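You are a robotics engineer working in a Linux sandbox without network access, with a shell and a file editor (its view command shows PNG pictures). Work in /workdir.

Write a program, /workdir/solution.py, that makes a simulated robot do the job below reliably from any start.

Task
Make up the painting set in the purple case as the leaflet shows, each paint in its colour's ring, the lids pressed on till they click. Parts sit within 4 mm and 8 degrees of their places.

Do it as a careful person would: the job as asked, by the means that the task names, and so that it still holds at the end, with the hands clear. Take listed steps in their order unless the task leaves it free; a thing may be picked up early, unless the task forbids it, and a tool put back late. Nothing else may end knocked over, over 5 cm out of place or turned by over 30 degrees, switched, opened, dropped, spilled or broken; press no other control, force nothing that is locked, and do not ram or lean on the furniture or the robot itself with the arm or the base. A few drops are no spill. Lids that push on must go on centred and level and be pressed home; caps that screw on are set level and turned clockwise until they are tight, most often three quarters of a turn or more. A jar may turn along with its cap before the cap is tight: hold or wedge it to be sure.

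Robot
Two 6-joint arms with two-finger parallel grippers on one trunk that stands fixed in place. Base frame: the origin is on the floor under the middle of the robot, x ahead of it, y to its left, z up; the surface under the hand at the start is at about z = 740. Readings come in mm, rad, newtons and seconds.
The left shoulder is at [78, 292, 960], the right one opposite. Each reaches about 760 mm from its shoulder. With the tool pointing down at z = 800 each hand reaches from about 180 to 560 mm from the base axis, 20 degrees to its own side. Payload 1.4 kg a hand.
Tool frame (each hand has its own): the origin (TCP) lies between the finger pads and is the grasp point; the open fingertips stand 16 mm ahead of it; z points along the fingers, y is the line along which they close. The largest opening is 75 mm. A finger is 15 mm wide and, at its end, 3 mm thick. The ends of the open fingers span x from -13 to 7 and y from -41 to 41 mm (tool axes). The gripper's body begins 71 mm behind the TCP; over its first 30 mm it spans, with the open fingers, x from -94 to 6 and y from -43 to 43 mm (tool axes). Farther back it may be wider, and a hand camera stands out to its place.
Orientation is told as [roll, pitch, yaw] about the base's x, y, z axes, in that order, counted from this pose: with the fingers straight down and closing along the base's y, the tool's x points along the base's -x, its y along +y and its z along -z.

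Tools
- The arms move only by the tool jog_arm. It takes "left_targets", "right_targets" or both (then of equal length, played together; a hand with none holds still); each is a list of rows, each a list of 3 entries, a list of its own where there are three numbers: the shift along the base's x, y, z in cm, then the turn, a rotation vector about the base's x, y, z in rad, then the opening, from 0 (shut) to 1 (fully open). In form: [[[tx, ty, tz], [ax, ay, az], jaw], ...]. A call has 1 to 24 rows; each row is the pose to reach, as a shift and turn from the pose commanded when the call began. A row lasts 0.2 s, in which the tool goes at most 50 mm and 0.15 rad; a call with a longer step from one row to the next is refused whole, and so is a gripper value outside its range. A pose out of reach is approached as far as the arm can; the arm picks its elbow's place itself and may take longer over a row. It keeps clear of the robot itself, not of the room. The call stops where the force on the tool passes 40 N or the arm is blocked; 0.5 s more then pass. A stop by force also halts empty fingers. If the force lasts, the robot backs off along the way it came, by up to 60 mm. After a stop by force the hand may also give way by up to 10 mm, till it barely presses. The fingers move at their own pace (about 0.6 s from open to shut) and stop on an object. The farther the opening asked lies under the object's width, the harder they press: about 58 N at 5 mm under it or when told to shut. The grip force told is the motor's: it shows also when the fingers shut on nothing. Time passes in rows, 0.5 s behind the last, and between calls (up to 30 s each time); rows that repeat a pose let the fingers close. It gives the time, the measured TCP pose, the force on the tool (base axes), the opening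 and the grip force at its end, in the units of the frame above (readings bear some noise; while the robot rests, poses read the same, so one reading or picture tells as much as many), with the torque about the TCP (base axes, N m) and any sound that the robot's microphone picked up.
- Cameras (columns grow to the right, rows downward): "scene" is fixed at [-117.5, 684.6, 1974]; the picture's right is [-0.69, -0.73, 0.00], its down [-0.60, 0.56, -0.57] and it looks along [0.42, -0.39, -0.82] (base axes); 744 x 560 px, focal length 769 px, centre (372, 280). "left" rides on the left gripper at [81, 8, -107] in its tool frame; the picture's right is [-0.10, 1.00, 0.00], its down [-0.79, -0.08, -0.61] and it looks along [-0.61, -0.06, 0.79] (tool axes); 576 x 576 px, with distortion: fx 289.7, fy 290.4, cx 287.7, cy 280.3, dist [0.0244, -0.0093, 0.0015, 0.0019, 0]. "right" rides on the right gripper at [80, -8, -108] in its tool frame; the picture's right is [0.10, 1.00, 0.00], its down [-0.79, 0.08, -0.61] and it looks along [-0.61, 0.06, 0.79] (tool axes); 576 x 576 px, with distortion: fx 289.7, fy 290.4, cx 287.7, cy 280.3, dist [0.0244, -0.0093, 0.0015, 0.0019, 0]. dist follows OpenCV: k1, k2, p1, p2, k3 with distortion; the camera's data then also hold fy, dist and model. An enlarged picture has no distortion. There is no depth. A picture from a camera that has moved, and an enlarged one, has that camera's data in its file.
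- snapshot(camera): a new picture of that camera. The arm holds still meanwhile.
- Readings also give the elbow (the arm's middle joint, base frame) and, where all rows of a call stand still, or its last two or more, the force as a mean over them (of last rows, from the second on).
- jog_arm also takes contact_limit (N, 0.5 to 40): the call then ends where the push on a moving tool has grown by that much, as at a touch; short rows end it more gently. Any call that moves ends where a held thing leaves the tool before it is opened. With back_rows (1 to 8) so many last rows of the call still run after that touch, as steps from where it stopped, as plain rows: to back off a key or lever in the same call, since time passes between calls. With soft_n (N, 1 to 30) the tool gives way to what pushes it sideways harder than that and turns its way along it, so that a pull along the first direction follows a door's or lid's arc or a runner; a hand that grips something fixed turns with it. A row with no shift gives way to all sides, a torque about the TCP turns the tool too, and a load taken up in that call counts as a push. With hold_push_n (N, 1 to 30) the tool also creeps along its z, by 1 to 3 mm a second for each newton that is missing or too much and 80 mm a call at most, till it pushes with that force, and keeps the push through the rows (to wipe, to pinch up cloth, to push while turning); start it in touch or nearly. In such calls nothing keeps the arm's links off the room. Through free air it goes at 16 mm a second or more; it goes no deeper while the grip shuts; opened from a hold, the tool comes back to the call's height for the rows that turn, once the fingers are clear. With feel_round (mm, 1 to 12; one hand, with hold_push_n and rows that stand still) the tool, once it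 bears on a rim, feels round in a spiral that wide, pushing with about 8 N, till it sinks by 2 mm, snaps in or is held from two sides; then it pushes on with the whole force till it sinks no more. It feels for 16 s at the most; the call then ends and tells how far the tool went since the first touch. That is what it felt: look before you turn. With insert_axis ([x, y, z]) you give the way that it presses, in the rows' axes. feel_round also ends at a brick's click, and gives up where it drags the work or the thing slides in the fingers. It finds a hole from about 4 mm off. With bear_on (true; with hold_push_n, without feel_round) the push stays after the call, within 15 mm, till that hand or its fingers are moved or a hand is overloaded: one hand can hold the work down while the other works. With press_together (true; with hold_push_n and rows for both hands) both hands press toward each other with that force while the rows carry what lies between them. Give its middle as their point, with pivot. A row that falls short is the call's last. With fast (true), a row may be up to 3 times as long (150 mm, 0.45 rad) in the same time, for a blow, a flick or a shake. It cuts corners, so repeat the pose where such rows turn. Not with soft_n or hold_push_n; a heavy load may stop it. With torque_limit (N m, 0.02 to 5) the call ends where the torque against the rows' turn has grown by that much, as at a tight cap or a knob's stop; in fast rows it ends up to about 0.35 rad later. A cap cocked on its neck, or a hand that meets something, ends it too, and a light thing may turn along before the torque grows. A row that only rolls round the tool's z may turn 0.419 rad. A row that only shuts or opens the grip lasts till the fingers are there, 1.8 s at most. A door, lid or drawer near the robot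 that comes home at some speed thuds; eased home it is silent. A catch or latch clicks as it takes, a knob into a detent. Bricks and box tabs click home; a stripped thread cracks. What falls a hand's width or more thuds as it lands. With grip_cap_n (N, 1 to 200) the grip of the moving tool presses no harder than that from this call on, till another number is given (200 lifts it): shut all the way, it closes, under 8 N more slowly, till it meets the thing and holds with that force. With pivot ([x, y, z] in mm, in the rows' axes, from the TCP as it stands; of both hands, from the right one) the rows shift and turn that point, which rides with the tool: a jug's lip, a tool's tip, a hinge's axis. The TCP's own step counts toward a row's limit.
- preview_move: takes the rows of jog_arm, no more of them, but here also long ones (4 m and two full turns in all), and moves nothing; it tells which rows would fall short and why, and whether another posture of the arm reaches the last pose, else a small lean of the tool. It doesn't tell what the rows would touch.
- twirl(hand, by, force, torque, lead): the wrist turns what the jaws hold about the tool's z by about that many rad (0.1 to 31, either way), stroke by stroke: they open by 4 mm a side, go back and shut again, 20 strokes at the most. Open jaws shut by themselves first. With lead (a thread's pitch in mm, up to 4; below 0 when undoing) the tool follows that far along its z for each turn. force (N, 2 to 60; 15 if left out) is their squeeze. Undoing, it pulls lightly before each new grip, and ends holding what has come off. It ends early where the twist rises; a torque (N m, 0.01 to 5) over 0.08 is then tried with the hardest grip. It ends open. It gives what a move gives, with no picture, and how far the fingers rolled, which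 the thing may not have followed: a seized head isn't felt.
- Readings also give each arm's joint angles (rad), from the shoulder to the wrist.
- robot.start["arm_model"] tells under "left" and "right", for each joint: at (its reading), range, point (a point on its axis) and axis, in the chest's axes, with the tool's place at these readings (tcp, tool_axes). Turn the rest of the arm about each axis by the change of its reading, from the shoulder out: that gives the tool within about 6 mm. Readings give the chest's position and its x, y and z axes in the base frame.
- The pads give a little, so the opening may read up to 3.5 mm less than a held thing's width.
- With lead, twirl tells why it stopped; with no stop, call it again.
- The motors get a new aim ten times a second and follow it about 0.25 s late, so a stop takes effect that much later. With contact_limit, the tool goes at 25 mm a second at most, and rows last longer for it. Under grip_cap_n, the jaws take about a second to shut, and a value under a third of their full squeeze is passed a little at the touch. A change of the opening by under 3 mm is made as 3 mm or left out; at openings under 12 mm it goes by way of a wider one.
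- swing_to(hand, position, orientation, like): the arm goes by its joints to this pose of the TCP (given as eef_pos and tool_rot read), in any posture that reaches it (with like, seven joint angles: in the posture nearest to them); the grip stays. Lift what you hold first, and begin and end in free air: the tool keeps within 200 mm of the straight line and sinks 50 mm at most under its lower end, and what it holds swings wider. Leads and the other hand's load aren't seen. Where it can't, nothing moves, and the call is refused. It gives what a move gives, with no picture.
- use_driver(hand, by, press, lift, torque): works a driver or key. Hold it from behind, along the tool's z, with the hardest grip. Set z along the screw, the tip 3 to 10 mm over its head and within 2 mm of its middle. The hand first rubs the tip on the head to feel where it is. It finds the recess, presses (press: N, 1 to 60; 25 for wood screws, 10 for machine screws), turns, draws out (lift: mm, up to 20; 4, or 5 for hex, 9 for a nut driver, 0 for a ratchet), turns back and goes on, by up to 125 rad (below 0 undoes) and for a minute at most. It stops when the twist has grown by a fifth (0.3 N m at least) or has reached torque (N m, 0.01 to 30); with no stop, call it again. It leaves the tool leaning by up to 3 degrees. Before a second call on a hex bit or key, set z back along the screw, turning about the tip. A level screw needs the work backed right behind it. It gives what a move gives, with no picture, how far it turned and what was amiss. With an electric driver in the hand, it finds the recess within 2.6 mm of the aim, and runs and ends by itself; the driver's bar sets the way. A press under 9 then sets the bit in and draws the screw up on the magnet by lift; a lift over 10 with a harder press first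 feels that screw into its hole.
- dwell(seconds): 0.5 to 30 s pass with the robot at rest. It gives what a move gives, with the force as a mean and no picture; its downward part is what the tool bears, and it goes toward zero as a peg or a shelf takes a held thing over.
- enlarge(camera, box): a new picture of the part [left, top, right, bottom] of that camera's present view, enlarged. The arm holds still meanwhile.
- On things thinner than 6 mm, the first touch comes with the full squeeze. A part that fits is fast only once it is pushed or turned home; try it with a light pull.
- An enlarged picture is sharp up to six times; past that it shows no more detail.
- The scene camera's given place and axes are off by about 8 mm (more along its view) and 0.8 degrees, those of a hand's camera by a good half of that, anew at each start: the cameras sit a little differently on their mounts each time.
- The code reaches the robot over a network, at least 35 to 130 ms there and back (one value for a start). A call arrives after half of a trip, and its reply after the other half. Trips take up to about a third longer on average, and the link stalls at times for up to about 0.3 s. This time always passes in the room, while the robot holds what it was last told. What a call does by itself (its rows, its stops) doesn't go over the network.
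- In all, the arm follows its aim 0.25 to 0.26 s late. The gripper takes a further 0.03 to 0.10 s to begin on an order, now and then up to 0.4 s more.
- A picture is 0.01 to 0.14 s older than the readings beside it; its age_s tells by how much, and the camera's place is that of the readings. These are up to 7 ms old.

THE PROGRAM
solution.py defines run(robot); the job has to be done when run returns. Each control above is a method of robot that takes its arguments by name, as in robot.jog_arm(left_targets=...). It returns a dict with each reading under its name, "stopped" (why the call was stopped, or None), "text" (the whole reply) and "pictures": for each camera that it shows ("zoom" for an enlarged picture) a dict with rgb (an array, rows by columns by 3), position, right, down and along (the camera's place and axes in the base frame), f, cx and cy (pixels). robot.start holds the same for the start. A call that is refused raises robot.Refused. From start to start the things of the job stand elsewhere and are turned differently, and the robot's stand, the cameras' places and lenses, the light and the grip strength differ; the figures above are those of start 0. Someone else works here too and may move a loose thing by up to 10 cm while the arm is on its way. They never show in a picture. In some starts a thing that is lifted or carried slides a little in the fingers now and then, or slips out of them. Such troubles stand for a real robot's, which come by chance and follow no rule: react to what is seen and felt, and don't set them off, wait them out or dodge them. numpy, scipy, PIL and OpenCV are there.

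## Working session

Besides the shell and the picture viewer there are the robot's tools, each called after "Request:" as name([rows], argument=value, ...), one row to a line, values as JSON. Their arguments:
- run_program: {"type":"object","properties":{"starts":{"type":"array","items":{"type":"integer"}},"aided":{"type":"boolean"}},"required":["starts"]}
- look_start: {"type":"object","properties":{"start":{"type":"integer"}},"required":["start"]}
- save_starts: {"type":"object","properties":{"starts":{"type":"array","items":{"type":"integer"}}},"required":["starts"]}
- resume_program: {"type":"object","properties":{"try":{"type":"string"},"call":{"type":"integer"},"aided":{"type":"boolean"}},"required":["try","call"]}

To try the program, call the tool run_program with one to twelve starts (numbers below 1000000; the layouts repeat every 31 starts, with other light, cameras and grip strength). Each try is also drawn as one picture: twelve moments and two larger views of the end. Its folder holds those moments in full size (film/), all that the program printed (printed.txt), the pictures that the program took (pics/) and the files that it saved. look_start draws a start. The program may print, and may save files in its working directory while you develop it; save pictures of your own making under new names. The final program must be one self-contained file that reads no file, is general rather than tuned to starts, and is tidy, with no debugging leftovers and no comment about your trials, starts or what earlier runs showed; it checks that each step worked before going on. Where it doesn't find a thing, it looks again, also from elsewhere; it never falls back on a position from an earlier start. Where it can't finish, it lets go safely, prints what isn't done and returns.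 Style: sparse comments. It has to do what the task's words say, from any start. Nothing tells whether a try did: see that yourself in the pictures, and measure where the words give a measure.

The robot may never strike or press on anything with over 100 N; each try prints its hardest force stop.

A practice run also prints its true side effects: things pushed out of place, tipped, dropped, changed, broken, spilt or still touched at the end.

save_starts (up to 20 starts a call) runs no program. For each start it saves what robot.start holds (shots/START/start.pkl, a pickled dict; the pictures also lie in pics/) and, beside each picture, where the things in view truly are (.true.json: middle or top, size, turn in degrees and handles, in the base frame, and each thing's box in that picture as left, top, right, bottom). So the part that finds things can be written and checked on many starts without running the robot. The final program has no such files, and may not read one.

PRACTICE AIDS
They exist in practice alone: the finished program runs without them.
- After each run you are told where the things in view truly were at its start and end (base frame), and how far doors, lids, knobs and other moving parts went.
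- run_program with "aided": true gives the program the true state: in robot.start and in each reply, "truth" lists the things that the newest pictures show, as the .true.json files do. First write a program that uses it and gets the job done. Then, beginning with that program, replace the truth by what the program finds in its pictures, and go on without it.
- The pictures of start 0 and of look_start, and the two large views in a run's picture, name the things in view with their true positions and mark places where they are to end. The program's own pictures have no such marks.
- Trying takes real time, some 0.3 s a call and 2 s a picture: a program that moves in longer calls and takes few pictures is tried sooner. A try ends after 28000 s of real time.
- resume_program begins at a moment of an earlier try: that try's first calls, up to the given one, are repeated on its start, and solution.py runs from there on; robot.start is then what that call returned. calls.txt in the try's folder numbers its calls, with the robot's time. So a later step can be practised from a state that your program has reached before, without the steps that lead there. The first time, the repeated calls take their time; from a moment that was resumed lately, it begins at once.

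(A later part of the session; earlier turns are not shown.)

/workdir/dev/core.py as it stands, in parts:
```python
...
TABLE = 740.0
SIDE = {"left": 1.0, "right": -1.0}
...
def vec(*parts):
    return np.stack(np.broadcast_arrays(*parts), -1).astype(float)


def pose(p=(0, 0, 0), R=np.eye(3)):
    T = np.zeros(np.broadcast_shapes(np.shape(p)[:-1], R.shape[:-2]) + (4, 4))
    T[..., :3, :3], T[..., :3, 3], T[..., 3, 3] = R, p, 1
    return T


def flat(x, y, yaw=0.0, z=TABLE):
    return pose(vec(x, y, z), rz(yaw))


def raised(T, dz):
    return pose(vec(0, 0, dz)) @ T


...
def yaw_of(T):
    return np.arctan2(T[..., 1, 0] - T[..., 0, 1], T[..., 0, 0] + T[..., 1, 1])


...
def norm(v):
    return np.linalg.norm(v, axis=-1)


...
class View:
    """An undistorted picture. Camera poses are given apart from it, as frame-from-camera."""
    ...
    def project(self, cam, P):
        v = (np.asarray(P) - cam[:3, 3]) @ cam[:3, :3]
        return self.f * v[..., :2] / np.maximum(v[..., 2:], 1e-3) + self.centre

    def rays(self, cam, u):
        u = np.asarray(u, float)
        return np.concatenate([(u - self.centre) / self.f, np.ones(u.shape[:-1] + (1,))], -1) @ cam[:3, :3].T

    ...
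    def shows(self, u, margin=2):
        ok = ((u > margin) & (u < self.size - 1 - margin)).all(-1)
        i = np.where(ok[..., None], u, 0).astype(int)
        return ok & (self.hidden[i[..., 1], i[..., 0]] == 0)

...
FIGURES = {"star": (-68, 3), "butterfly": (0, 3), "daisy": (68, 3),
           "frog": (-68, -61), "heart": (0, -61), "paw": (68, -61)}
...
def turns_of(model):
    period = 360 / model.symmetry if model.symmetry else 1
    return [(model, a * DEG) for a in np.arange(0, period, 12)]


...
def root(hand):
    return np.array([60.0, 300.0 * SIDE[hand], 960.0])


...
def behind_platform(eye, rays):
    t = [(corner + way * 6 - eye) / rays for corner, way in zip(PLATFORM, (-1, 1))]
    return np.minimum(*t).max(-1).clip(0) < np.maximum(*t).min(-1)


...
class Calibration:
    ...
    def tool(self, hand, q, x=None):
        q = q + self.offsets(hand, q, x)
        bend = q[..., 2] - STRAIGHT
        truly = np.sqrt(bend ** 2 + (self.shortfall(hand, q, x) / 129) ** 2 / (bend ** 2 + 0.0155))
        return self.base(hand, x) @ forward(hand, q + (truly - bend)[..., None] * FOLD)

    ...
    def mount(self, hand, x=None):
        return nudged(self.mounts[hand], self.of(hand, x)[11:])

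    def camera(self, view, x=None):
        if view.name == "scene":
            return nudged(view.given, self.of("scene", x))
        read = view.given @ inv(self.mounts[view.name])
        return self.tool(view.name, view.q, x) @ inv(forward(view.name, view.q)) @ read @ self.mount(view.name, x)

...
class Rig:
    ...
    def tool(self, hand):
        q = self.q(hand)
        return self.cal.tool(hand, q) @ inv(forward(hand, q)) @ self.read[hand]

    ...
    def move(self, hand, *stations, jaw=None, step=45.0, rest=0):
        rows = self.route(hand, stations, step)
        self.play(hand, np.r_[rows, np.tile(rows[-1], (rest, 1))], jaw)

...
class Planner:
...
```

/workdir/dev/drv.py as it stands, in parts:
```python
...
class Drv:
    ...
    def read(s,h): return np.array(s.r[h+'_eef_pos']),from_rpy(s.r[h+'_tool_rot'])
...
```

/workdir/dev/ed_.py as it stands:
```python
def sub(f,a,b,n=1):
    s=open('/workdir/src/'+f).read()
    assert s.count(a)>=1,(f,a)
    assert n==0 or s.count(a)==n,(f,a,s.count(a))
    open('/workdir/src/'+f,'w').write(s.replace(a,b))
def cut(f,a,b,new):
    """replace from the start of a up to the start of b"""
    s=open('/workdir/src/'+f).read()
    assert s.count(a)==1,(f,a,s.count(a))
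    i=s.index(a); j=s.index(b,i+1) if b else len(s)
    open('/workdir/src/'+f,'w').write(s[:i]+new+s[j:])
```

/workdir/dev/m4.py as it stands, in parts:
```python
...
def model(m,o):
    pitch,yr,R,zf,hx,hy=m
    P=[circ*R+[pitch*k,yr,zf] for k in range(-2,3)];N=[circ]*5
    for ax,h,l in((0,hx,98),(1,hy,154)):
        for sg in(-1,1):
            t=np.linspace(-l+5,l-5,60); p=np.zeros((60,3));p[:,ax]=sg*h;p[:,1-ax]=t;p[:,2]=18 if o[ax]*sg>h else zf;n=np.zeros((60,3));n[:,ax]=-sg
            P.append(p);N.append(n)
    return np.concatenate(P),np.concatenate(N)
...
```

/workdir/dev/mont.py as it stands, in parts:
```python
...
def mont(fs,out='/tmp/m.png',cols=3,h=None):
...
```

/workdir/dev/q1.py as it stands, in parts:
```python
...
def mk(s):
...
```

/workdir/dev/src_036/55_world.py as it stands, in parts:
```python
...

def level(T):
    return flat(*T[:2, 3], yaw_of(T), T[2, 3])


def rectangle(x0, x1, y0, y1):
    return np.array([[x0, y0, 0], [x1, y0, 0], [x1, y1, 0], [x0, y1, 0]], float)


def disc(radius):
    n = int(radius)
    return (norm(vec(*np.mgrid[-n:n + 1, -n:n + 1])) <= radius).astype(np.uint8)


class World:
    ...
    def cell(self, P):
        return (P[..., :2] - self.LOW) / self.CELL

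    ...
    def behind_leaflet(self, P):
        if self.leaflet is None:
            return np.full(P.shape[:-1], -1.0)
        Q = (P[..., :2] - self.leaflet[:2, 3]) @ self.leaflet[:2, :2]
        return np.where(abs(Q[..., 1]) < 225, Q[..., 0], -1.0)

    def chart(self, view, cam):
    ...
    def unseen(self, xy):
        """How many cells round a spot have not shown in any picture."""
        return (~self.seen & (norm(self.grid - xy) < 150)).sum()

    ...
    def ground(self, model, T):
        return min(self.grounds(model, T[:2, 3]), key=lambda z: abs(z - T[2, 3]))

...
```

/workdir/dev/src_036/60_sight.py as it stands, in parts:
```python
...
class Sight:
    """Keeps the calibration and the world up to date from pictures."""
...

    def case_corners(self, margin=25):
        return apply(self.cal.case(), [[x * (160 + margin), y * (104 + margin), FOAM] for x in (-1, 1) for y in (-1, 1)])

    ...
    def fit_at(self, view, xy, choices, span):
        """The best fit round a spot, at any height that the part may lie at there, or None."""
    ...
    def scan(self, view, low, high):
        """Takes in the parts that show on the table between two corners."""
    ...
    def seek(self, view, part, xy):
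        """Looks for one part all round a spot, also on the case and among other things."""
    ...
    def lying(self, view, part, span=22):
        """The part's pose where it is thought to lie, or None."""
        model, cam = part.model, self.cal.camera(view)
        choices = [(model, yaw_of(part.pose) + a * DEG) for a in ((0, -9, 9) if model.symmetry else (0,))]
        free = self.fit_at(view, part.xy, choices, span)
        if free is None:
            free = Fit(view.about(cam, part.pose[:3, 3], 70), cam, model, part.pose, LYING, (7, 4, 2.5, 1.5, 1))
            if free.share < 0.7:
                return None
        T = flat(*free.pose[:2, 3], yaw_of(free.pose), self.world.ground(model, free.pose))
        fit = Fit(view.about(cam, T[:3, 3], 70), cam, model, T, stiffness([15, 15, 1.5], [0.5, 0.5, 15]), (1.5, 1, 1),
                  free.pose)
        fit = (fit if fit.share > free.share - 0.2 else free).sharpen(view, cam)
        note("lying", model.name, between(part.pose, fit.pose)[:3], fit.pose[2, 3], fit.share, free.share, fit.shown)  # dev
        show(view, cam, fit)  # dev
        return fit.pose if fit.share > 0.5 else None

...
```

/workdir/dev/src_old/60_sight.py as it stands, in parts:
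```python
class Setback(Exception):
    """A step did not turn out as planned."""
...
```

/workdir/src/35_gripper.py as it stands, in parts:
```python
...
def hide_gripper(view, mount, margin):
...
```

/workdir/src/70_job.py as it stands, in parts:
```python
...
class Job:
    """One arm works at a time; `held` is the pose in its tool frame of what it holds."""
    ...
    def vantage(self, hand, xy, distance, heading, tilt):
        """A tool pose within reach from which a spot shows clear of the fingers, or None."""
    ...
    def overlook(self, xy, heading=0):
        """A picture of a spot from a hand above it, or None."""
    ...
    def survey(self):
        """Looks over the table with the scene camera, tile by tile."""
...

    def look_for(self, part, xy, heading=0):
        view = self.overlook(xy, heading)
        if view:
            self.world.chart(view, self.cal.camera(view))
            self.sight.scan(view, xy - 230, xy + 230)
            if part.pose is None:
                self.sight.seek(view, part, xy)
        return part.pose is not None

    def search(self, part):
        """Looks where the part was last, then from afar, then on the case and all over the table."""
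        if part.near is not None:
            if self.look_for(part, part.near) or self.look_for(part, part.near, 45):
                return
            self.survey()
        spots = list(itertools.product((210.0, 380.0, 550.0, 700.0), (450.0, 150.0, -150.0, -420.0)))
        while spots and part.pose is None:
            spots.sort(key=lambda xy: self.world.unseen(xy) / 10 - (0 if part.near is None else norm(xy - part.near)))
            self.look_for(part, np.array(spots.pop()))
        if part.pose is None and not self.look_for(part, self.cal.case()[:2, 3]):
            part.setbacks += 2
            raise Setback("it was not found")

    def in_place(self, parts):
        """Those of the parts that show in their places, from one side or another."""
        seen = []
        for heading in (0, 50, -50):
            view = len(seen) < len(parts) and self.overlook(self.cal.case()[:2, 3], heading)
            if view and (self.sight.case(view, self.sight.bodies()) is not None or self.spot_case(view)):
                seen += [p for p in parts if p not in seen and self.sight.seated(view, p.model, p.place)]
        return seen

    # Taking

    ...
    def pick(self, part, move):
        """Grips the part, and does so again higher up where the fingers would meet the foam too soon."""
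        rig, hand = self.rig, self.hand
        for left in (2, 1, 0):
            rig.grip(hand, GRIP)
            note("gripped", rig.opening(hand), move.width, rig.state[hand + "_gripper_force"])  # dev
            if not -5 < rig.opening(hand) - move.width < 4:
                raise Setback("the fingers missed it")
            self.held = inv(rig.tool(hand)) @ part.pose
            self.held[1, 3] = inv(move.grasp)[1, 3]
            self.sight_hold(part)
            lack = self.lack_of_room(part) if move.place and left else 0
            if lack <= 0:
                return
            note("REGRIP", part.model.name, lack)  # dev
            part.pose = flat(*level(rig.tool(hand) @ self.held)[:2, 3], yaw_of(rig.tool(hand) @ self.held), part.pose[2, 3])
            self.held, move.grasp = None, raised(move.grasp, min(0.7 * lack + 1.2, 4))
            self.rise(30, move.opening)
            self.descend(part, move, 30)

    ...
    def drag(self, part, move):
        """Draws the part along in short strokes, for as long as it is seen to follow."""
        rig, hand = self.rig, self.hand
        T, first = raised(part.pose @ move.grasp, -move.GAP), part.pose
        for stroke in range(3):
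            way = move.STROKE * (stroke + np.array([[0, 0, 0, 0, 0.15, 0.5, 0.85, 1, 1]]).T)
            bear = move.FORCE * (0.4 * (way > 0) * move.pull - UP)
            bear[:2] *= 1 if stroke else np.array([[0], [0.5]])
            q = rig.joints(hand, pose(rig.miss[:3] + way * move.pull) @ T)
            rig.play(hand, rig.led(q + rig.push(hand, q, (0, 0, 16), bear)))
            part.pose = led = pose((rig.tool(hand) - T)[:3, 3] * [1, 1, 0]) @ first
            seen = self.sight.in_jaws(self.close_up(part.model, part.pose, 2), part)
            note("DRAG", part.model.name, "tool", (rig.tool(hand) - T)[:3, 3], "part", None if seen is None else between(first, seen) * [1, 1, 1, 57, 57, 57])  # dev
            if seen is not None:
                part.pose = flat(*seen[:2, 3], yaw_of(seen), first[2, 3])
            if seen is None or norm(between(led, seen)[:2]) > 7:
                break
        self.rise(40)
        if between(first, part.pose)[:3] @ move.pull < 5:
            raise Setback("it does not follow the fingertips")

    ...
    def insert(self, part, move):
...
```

View /tmp/m.png

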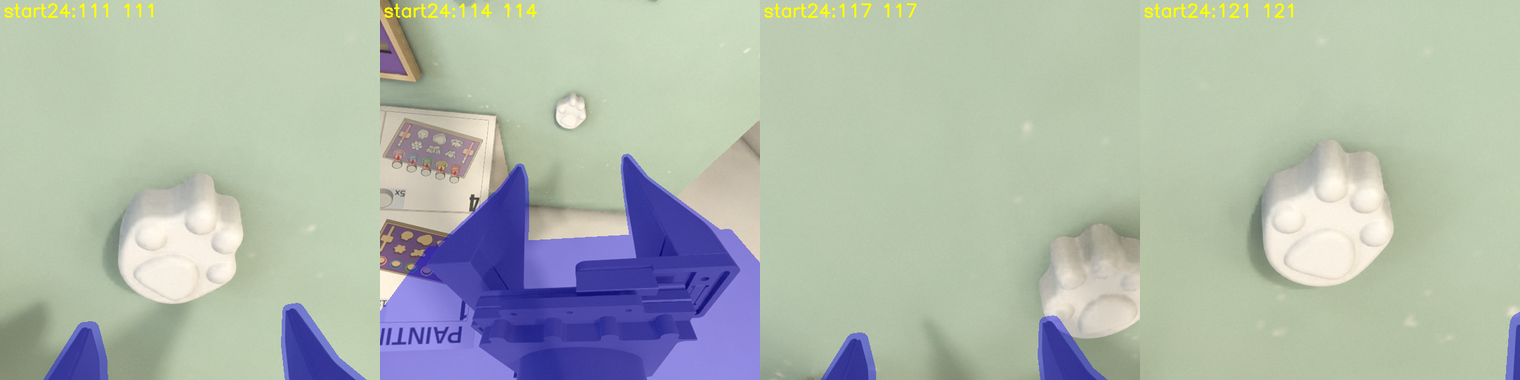

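```bash
cd /workdir/dev && python3 - <<'E'
from ed_ import *
sub("60_sight.py", '''        free = self.fit_at(view, part.xy, choices, span)
        if free is None:
''', '''        free = self.fit_at(view, part.xy, choices, span)
        if free is None and model.name in FIGURES:
            free = self.fit_at(view, part.xy, turns_of(model), span)
            free = free if free and free.share > 0.8 else None
        if free is None:
''')
cut("70_job.py", '''    def look_for(self, part, xy, heading=0):''', '''    def in_place(self, parts):''', '''    def look_for(self, part, xy, heading=0):
        """Looks for the part round a spot; gives the picture, or None where the spot is out of view."""
        view = self.overlook(xy, heading)
        if view:
            self.world.chart(view, self.cal.camera(view))
            self.sight.scan(view, xy - 230, xy + 230)
            if part.pose is None:
                self.sight.seek(view, part, xy)
        return view

    def search(self, part):
        """Looks where the part was last, then from afar, then all over the table and on the case."""
        world, case = self.world, self.cal.case()[:2, 3]
        if part.near is not None:
            for heading in (0, 45):
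                self.look_for(part, part.near, heading)
                if part.pose is not None:
                    return
            self.survey()
        spots = vec(*np.meshgrid(np.arange(220, 800, 130), np.arange(-600, 601, 150))).reshape(-1, 2)
        spots = list(spots[world.behind_leaflet(spots) < 0])
        while spots and part.pose is None:
            spots.sort(key=lambda s: world.unseen(s) / 10 - norm(s - (case if part.near is None else part.near)))
            xy = spots.pop()
            view = self.look_for(part, xy)
            spots = [s for s in spots if not (view and norm(s - xy) < 200 and self.sight.takes_in(view, s))]
        if part.pose is None:
            self.look_for(part, case)
        if part.pose is None:
            part.setbacks += 2
            raise Setback("it was not found")

''')
sub("60_sight.py", '''    def case_corners(self, margin=25):''', '''    def takes_in(self, view, xy):
        """Whether the table shows all round a spot."""
        P = vec(*np.mgrid[-80:80:9j, -90:90:9j], TABLE) + [*xy, 0]
        return view.shows(view.project(self.cal.camera(view), P)).all()

    def case_corners(self, margin=25):''')
sub("70_job.py", '''            part.pose = flat(*level(rig.tool(hand) @ self.held)[:2, 3], yaw_of(rig.tool(hand) @ self.held), part.pose[2, 3])
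            self.held, move.grasp = None, raised(move.grasp, min(0.7 * lack + 1.2, 4))
''', '''            part.pose = level(rig.tool(hand) @ self.held, part.pose[2, 3])
            self.held, move.grasp = None, raised(move.grasp, min(0.7 * lack + 1.2, 4))
''')
sub("55_world.py", '''def level(T):
    return flat(*T[:2, 3], yaw_of(T), T[2, 3])
''', '''def level(T, z=None):
    return flat(*T[:2, 3], yaw_of(T), T[2, 3] if z is None else z)
''')
sub("70_job.py", "part.pose = flat(*seen[:2, 3], yaw_of(seen), first[2, 3])", "part.pose = level(seen, first[2, 3])")
sub("60_sight.py", "T = flat(*free.pose[:2, 3], yaw_of(free.pose), self.world.ground(model, free.pose))", "T = level(free.pose, self.world.ground(model, free.pose))")
E
cd .. && python3 dev/build.py && cat > dev/cv.py <<'E'
"""cv.py START: what the search's vantage points cover"""
import sys; sys.path.insert(0,'/workdir/dev')
from q1 import *; import types
from mont import mont
ims=[]
for s in map(int,sys.argv[1:]):
    W=mk(s); J=Job.__new__(Job); J.world=W; J.cal=W.cal; J.planner=Planner(W); J.sight=Sight(types.SimpleNamespace(cal=W.cal),W)
    spots=vec(*np.meshgrid(np.arange(220,800,130),np.arange(-600,601,150))).reshape(-1,2); spots=list(spots[W.behind_leaflet(spots)<0])
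    cover=np.zeros(W.grid.shape[:2],int); n=0; none=[]; case=W.cal.case()[:2,3]; hand=None
    while spots:
        spots.sort(key=lambda p:W.unseen(p)/10-norm(p-case)); xy=spots.pop(); T=None
        for h in sorted(SIDE,key=lambda h:norm(root(h)[:2]-xy)-200*(h==hand)):
            T=J.vantage(h,xy,300,0,15)
            if T is not None: hand=h; break
        if T is None: none.append(xy); continue
        n+=1; cam=T@W.cal.mount(h)
        v=View(dict(rgb=np.zeros((576,576,3),np.uint8),f=290,cx=288,cy=288,position=cam[:3,3],right=cam[:3,0],down=cam[:3,1],along=cam[:3,2]),h); v.opening=75
        hide_gripper(v,W.cal.mount(h),1.5); v.hidden|=behind_platform(cam[:3,3],v.rays(cam,vec(*np.meshgrid(*map(np.arange,v.size)))))
        ok=v.shows(v.project(cam,vec(W.grid[...,0],W.grid[...,1],TABLE+10)))&(abs(W.grid-xy)<230).all(-1)
        cover+=cv2.erode(ok.astype(np.uint8),disc(11))
        def tk(p):
            P=vec(*np.mgrid[-80:80:9j,-90:90:9j],TABLE)+[*p,0]; return v.shows(v.project(cam,P)).all()
        spots=[p for p in spots if not(norm(p-xy)<200 and tk(p))]
    print(s,n,'none',np.array(none).tolist())
    im=np.dstack([np.clip(cover*60,0,255),np.clip(cover*255,0,255),(W.behind_leaflet(W.grid)>0)*120]).astype(np.uint8)
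    cv2.rectangle(im,tuple(W.cell(np.array([188,-550])).astype(int).tolist()),tuple(W.cell(np.array([796,648])).astype(int).tolist()),(255,0,0),1)
    ims.append(im)
mont(ims,cols=4,h=600)
E
python3 dev/cv.py 24 5 12
```

```text
24 40 none []
5 41 none []
12 37 none []
```

View /tmp/m.png

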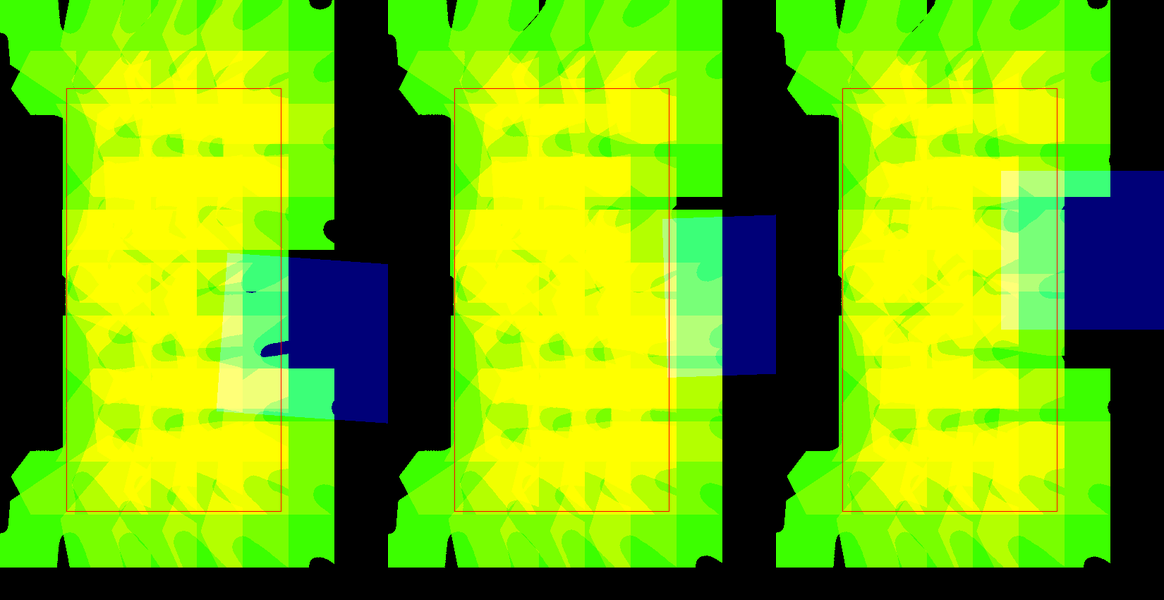

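```bash
cd /workdir/dev && python3 - <<'E'
from ed_ import *
cut("60_sight.py", '''    def takes_in(self, view, xy):''', '''    def case_corners(self, margin=25):''', '')
cut("70_job.py", '''    def look_for(self, part, xy, heading=0):''', '''    def in_place(self, parts):''', '''    def look_for(self, part, xy, heading=0):
        view = self.overlook(xy, heading)
        if view:
            self.world.chart(view, self.cal.camera(view))
            self.sight.scan(view, xy - 230, xy + 230)
            if part.pose is None:
                self.sight.seek(view, part, xy)
        return part.pose is not None

    def search(self, part):
        """Looks where the part was last, then from afar, then all over the table and on the case."""
        world, case = self.world, self.cal.case()[:2, 3]
        if part.near is not None:
            if self.look_for(part, part.near) or self.look_for(part, part.near, 45):
                return
            self.survey()
        spots = vec(*np.meshgrid((220, 390, 560, 730), np.arange(-450, 601, 150))).reshape(-1, 2)
        spots = list(spots[world.behind_leaflet(spots) < 0])
        while spots and part.pose is None:
            spots.sort(key=lambda xy: world.unseen(xy) / 10 - norm(xy - (case if part.near is None else part.near)))
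            self.look_for(part, spots.pop())
        if part.pose is None and not self.look_for(part, case):
            part.setbacks += 2
            raise Setback("it was not found")

''')
E
cd .. && python3 dev/build.py && sed -i 's/np.meshgrid(np.arange(220,800,130),np.arange(-600,601,150))/np.meshgrid((220,390,560,730),np.arange(-450,601,150))/; s/^        spots=\[p for p in spots if not(norm.*$//' dev/cv.py && python3 dev/cv.py 24 5 12
```

```text
24 29 none []
5 32 none []
12 29 none []
```

View /tmp/m.png

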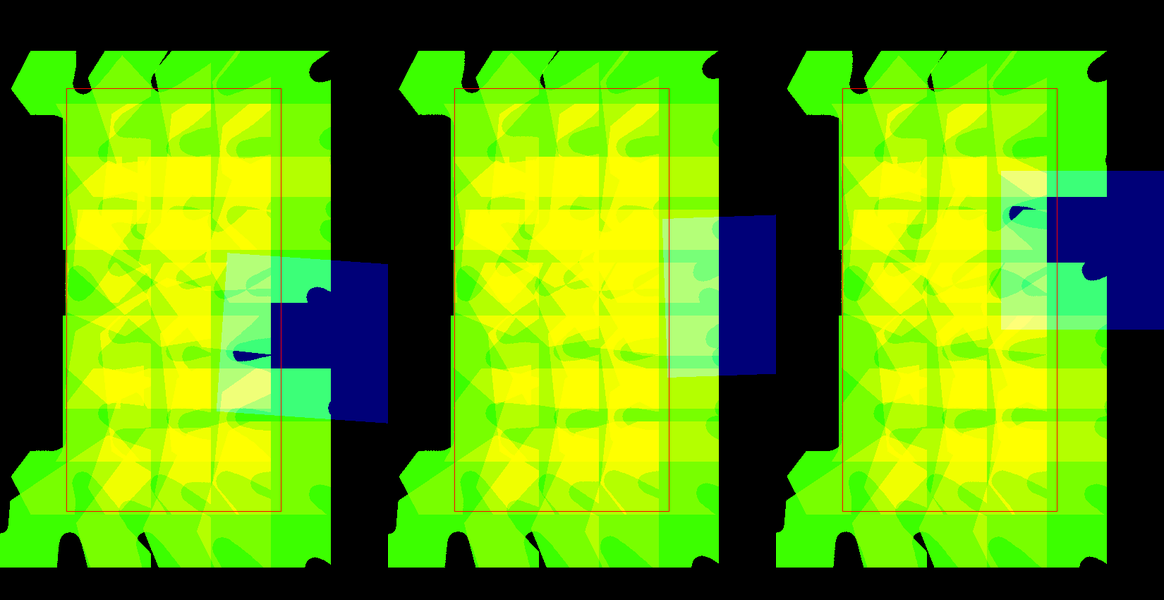

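```bash
cd /workdir && sed -i 's/np.arange(-450, 601, 150)/np.arange(-600, 601, 150)/' src/70_job.py && python3 dev/build.py && python3 -c "import ast;ast.parse(open('solution.py').read())"
```

```text
(no output)
```

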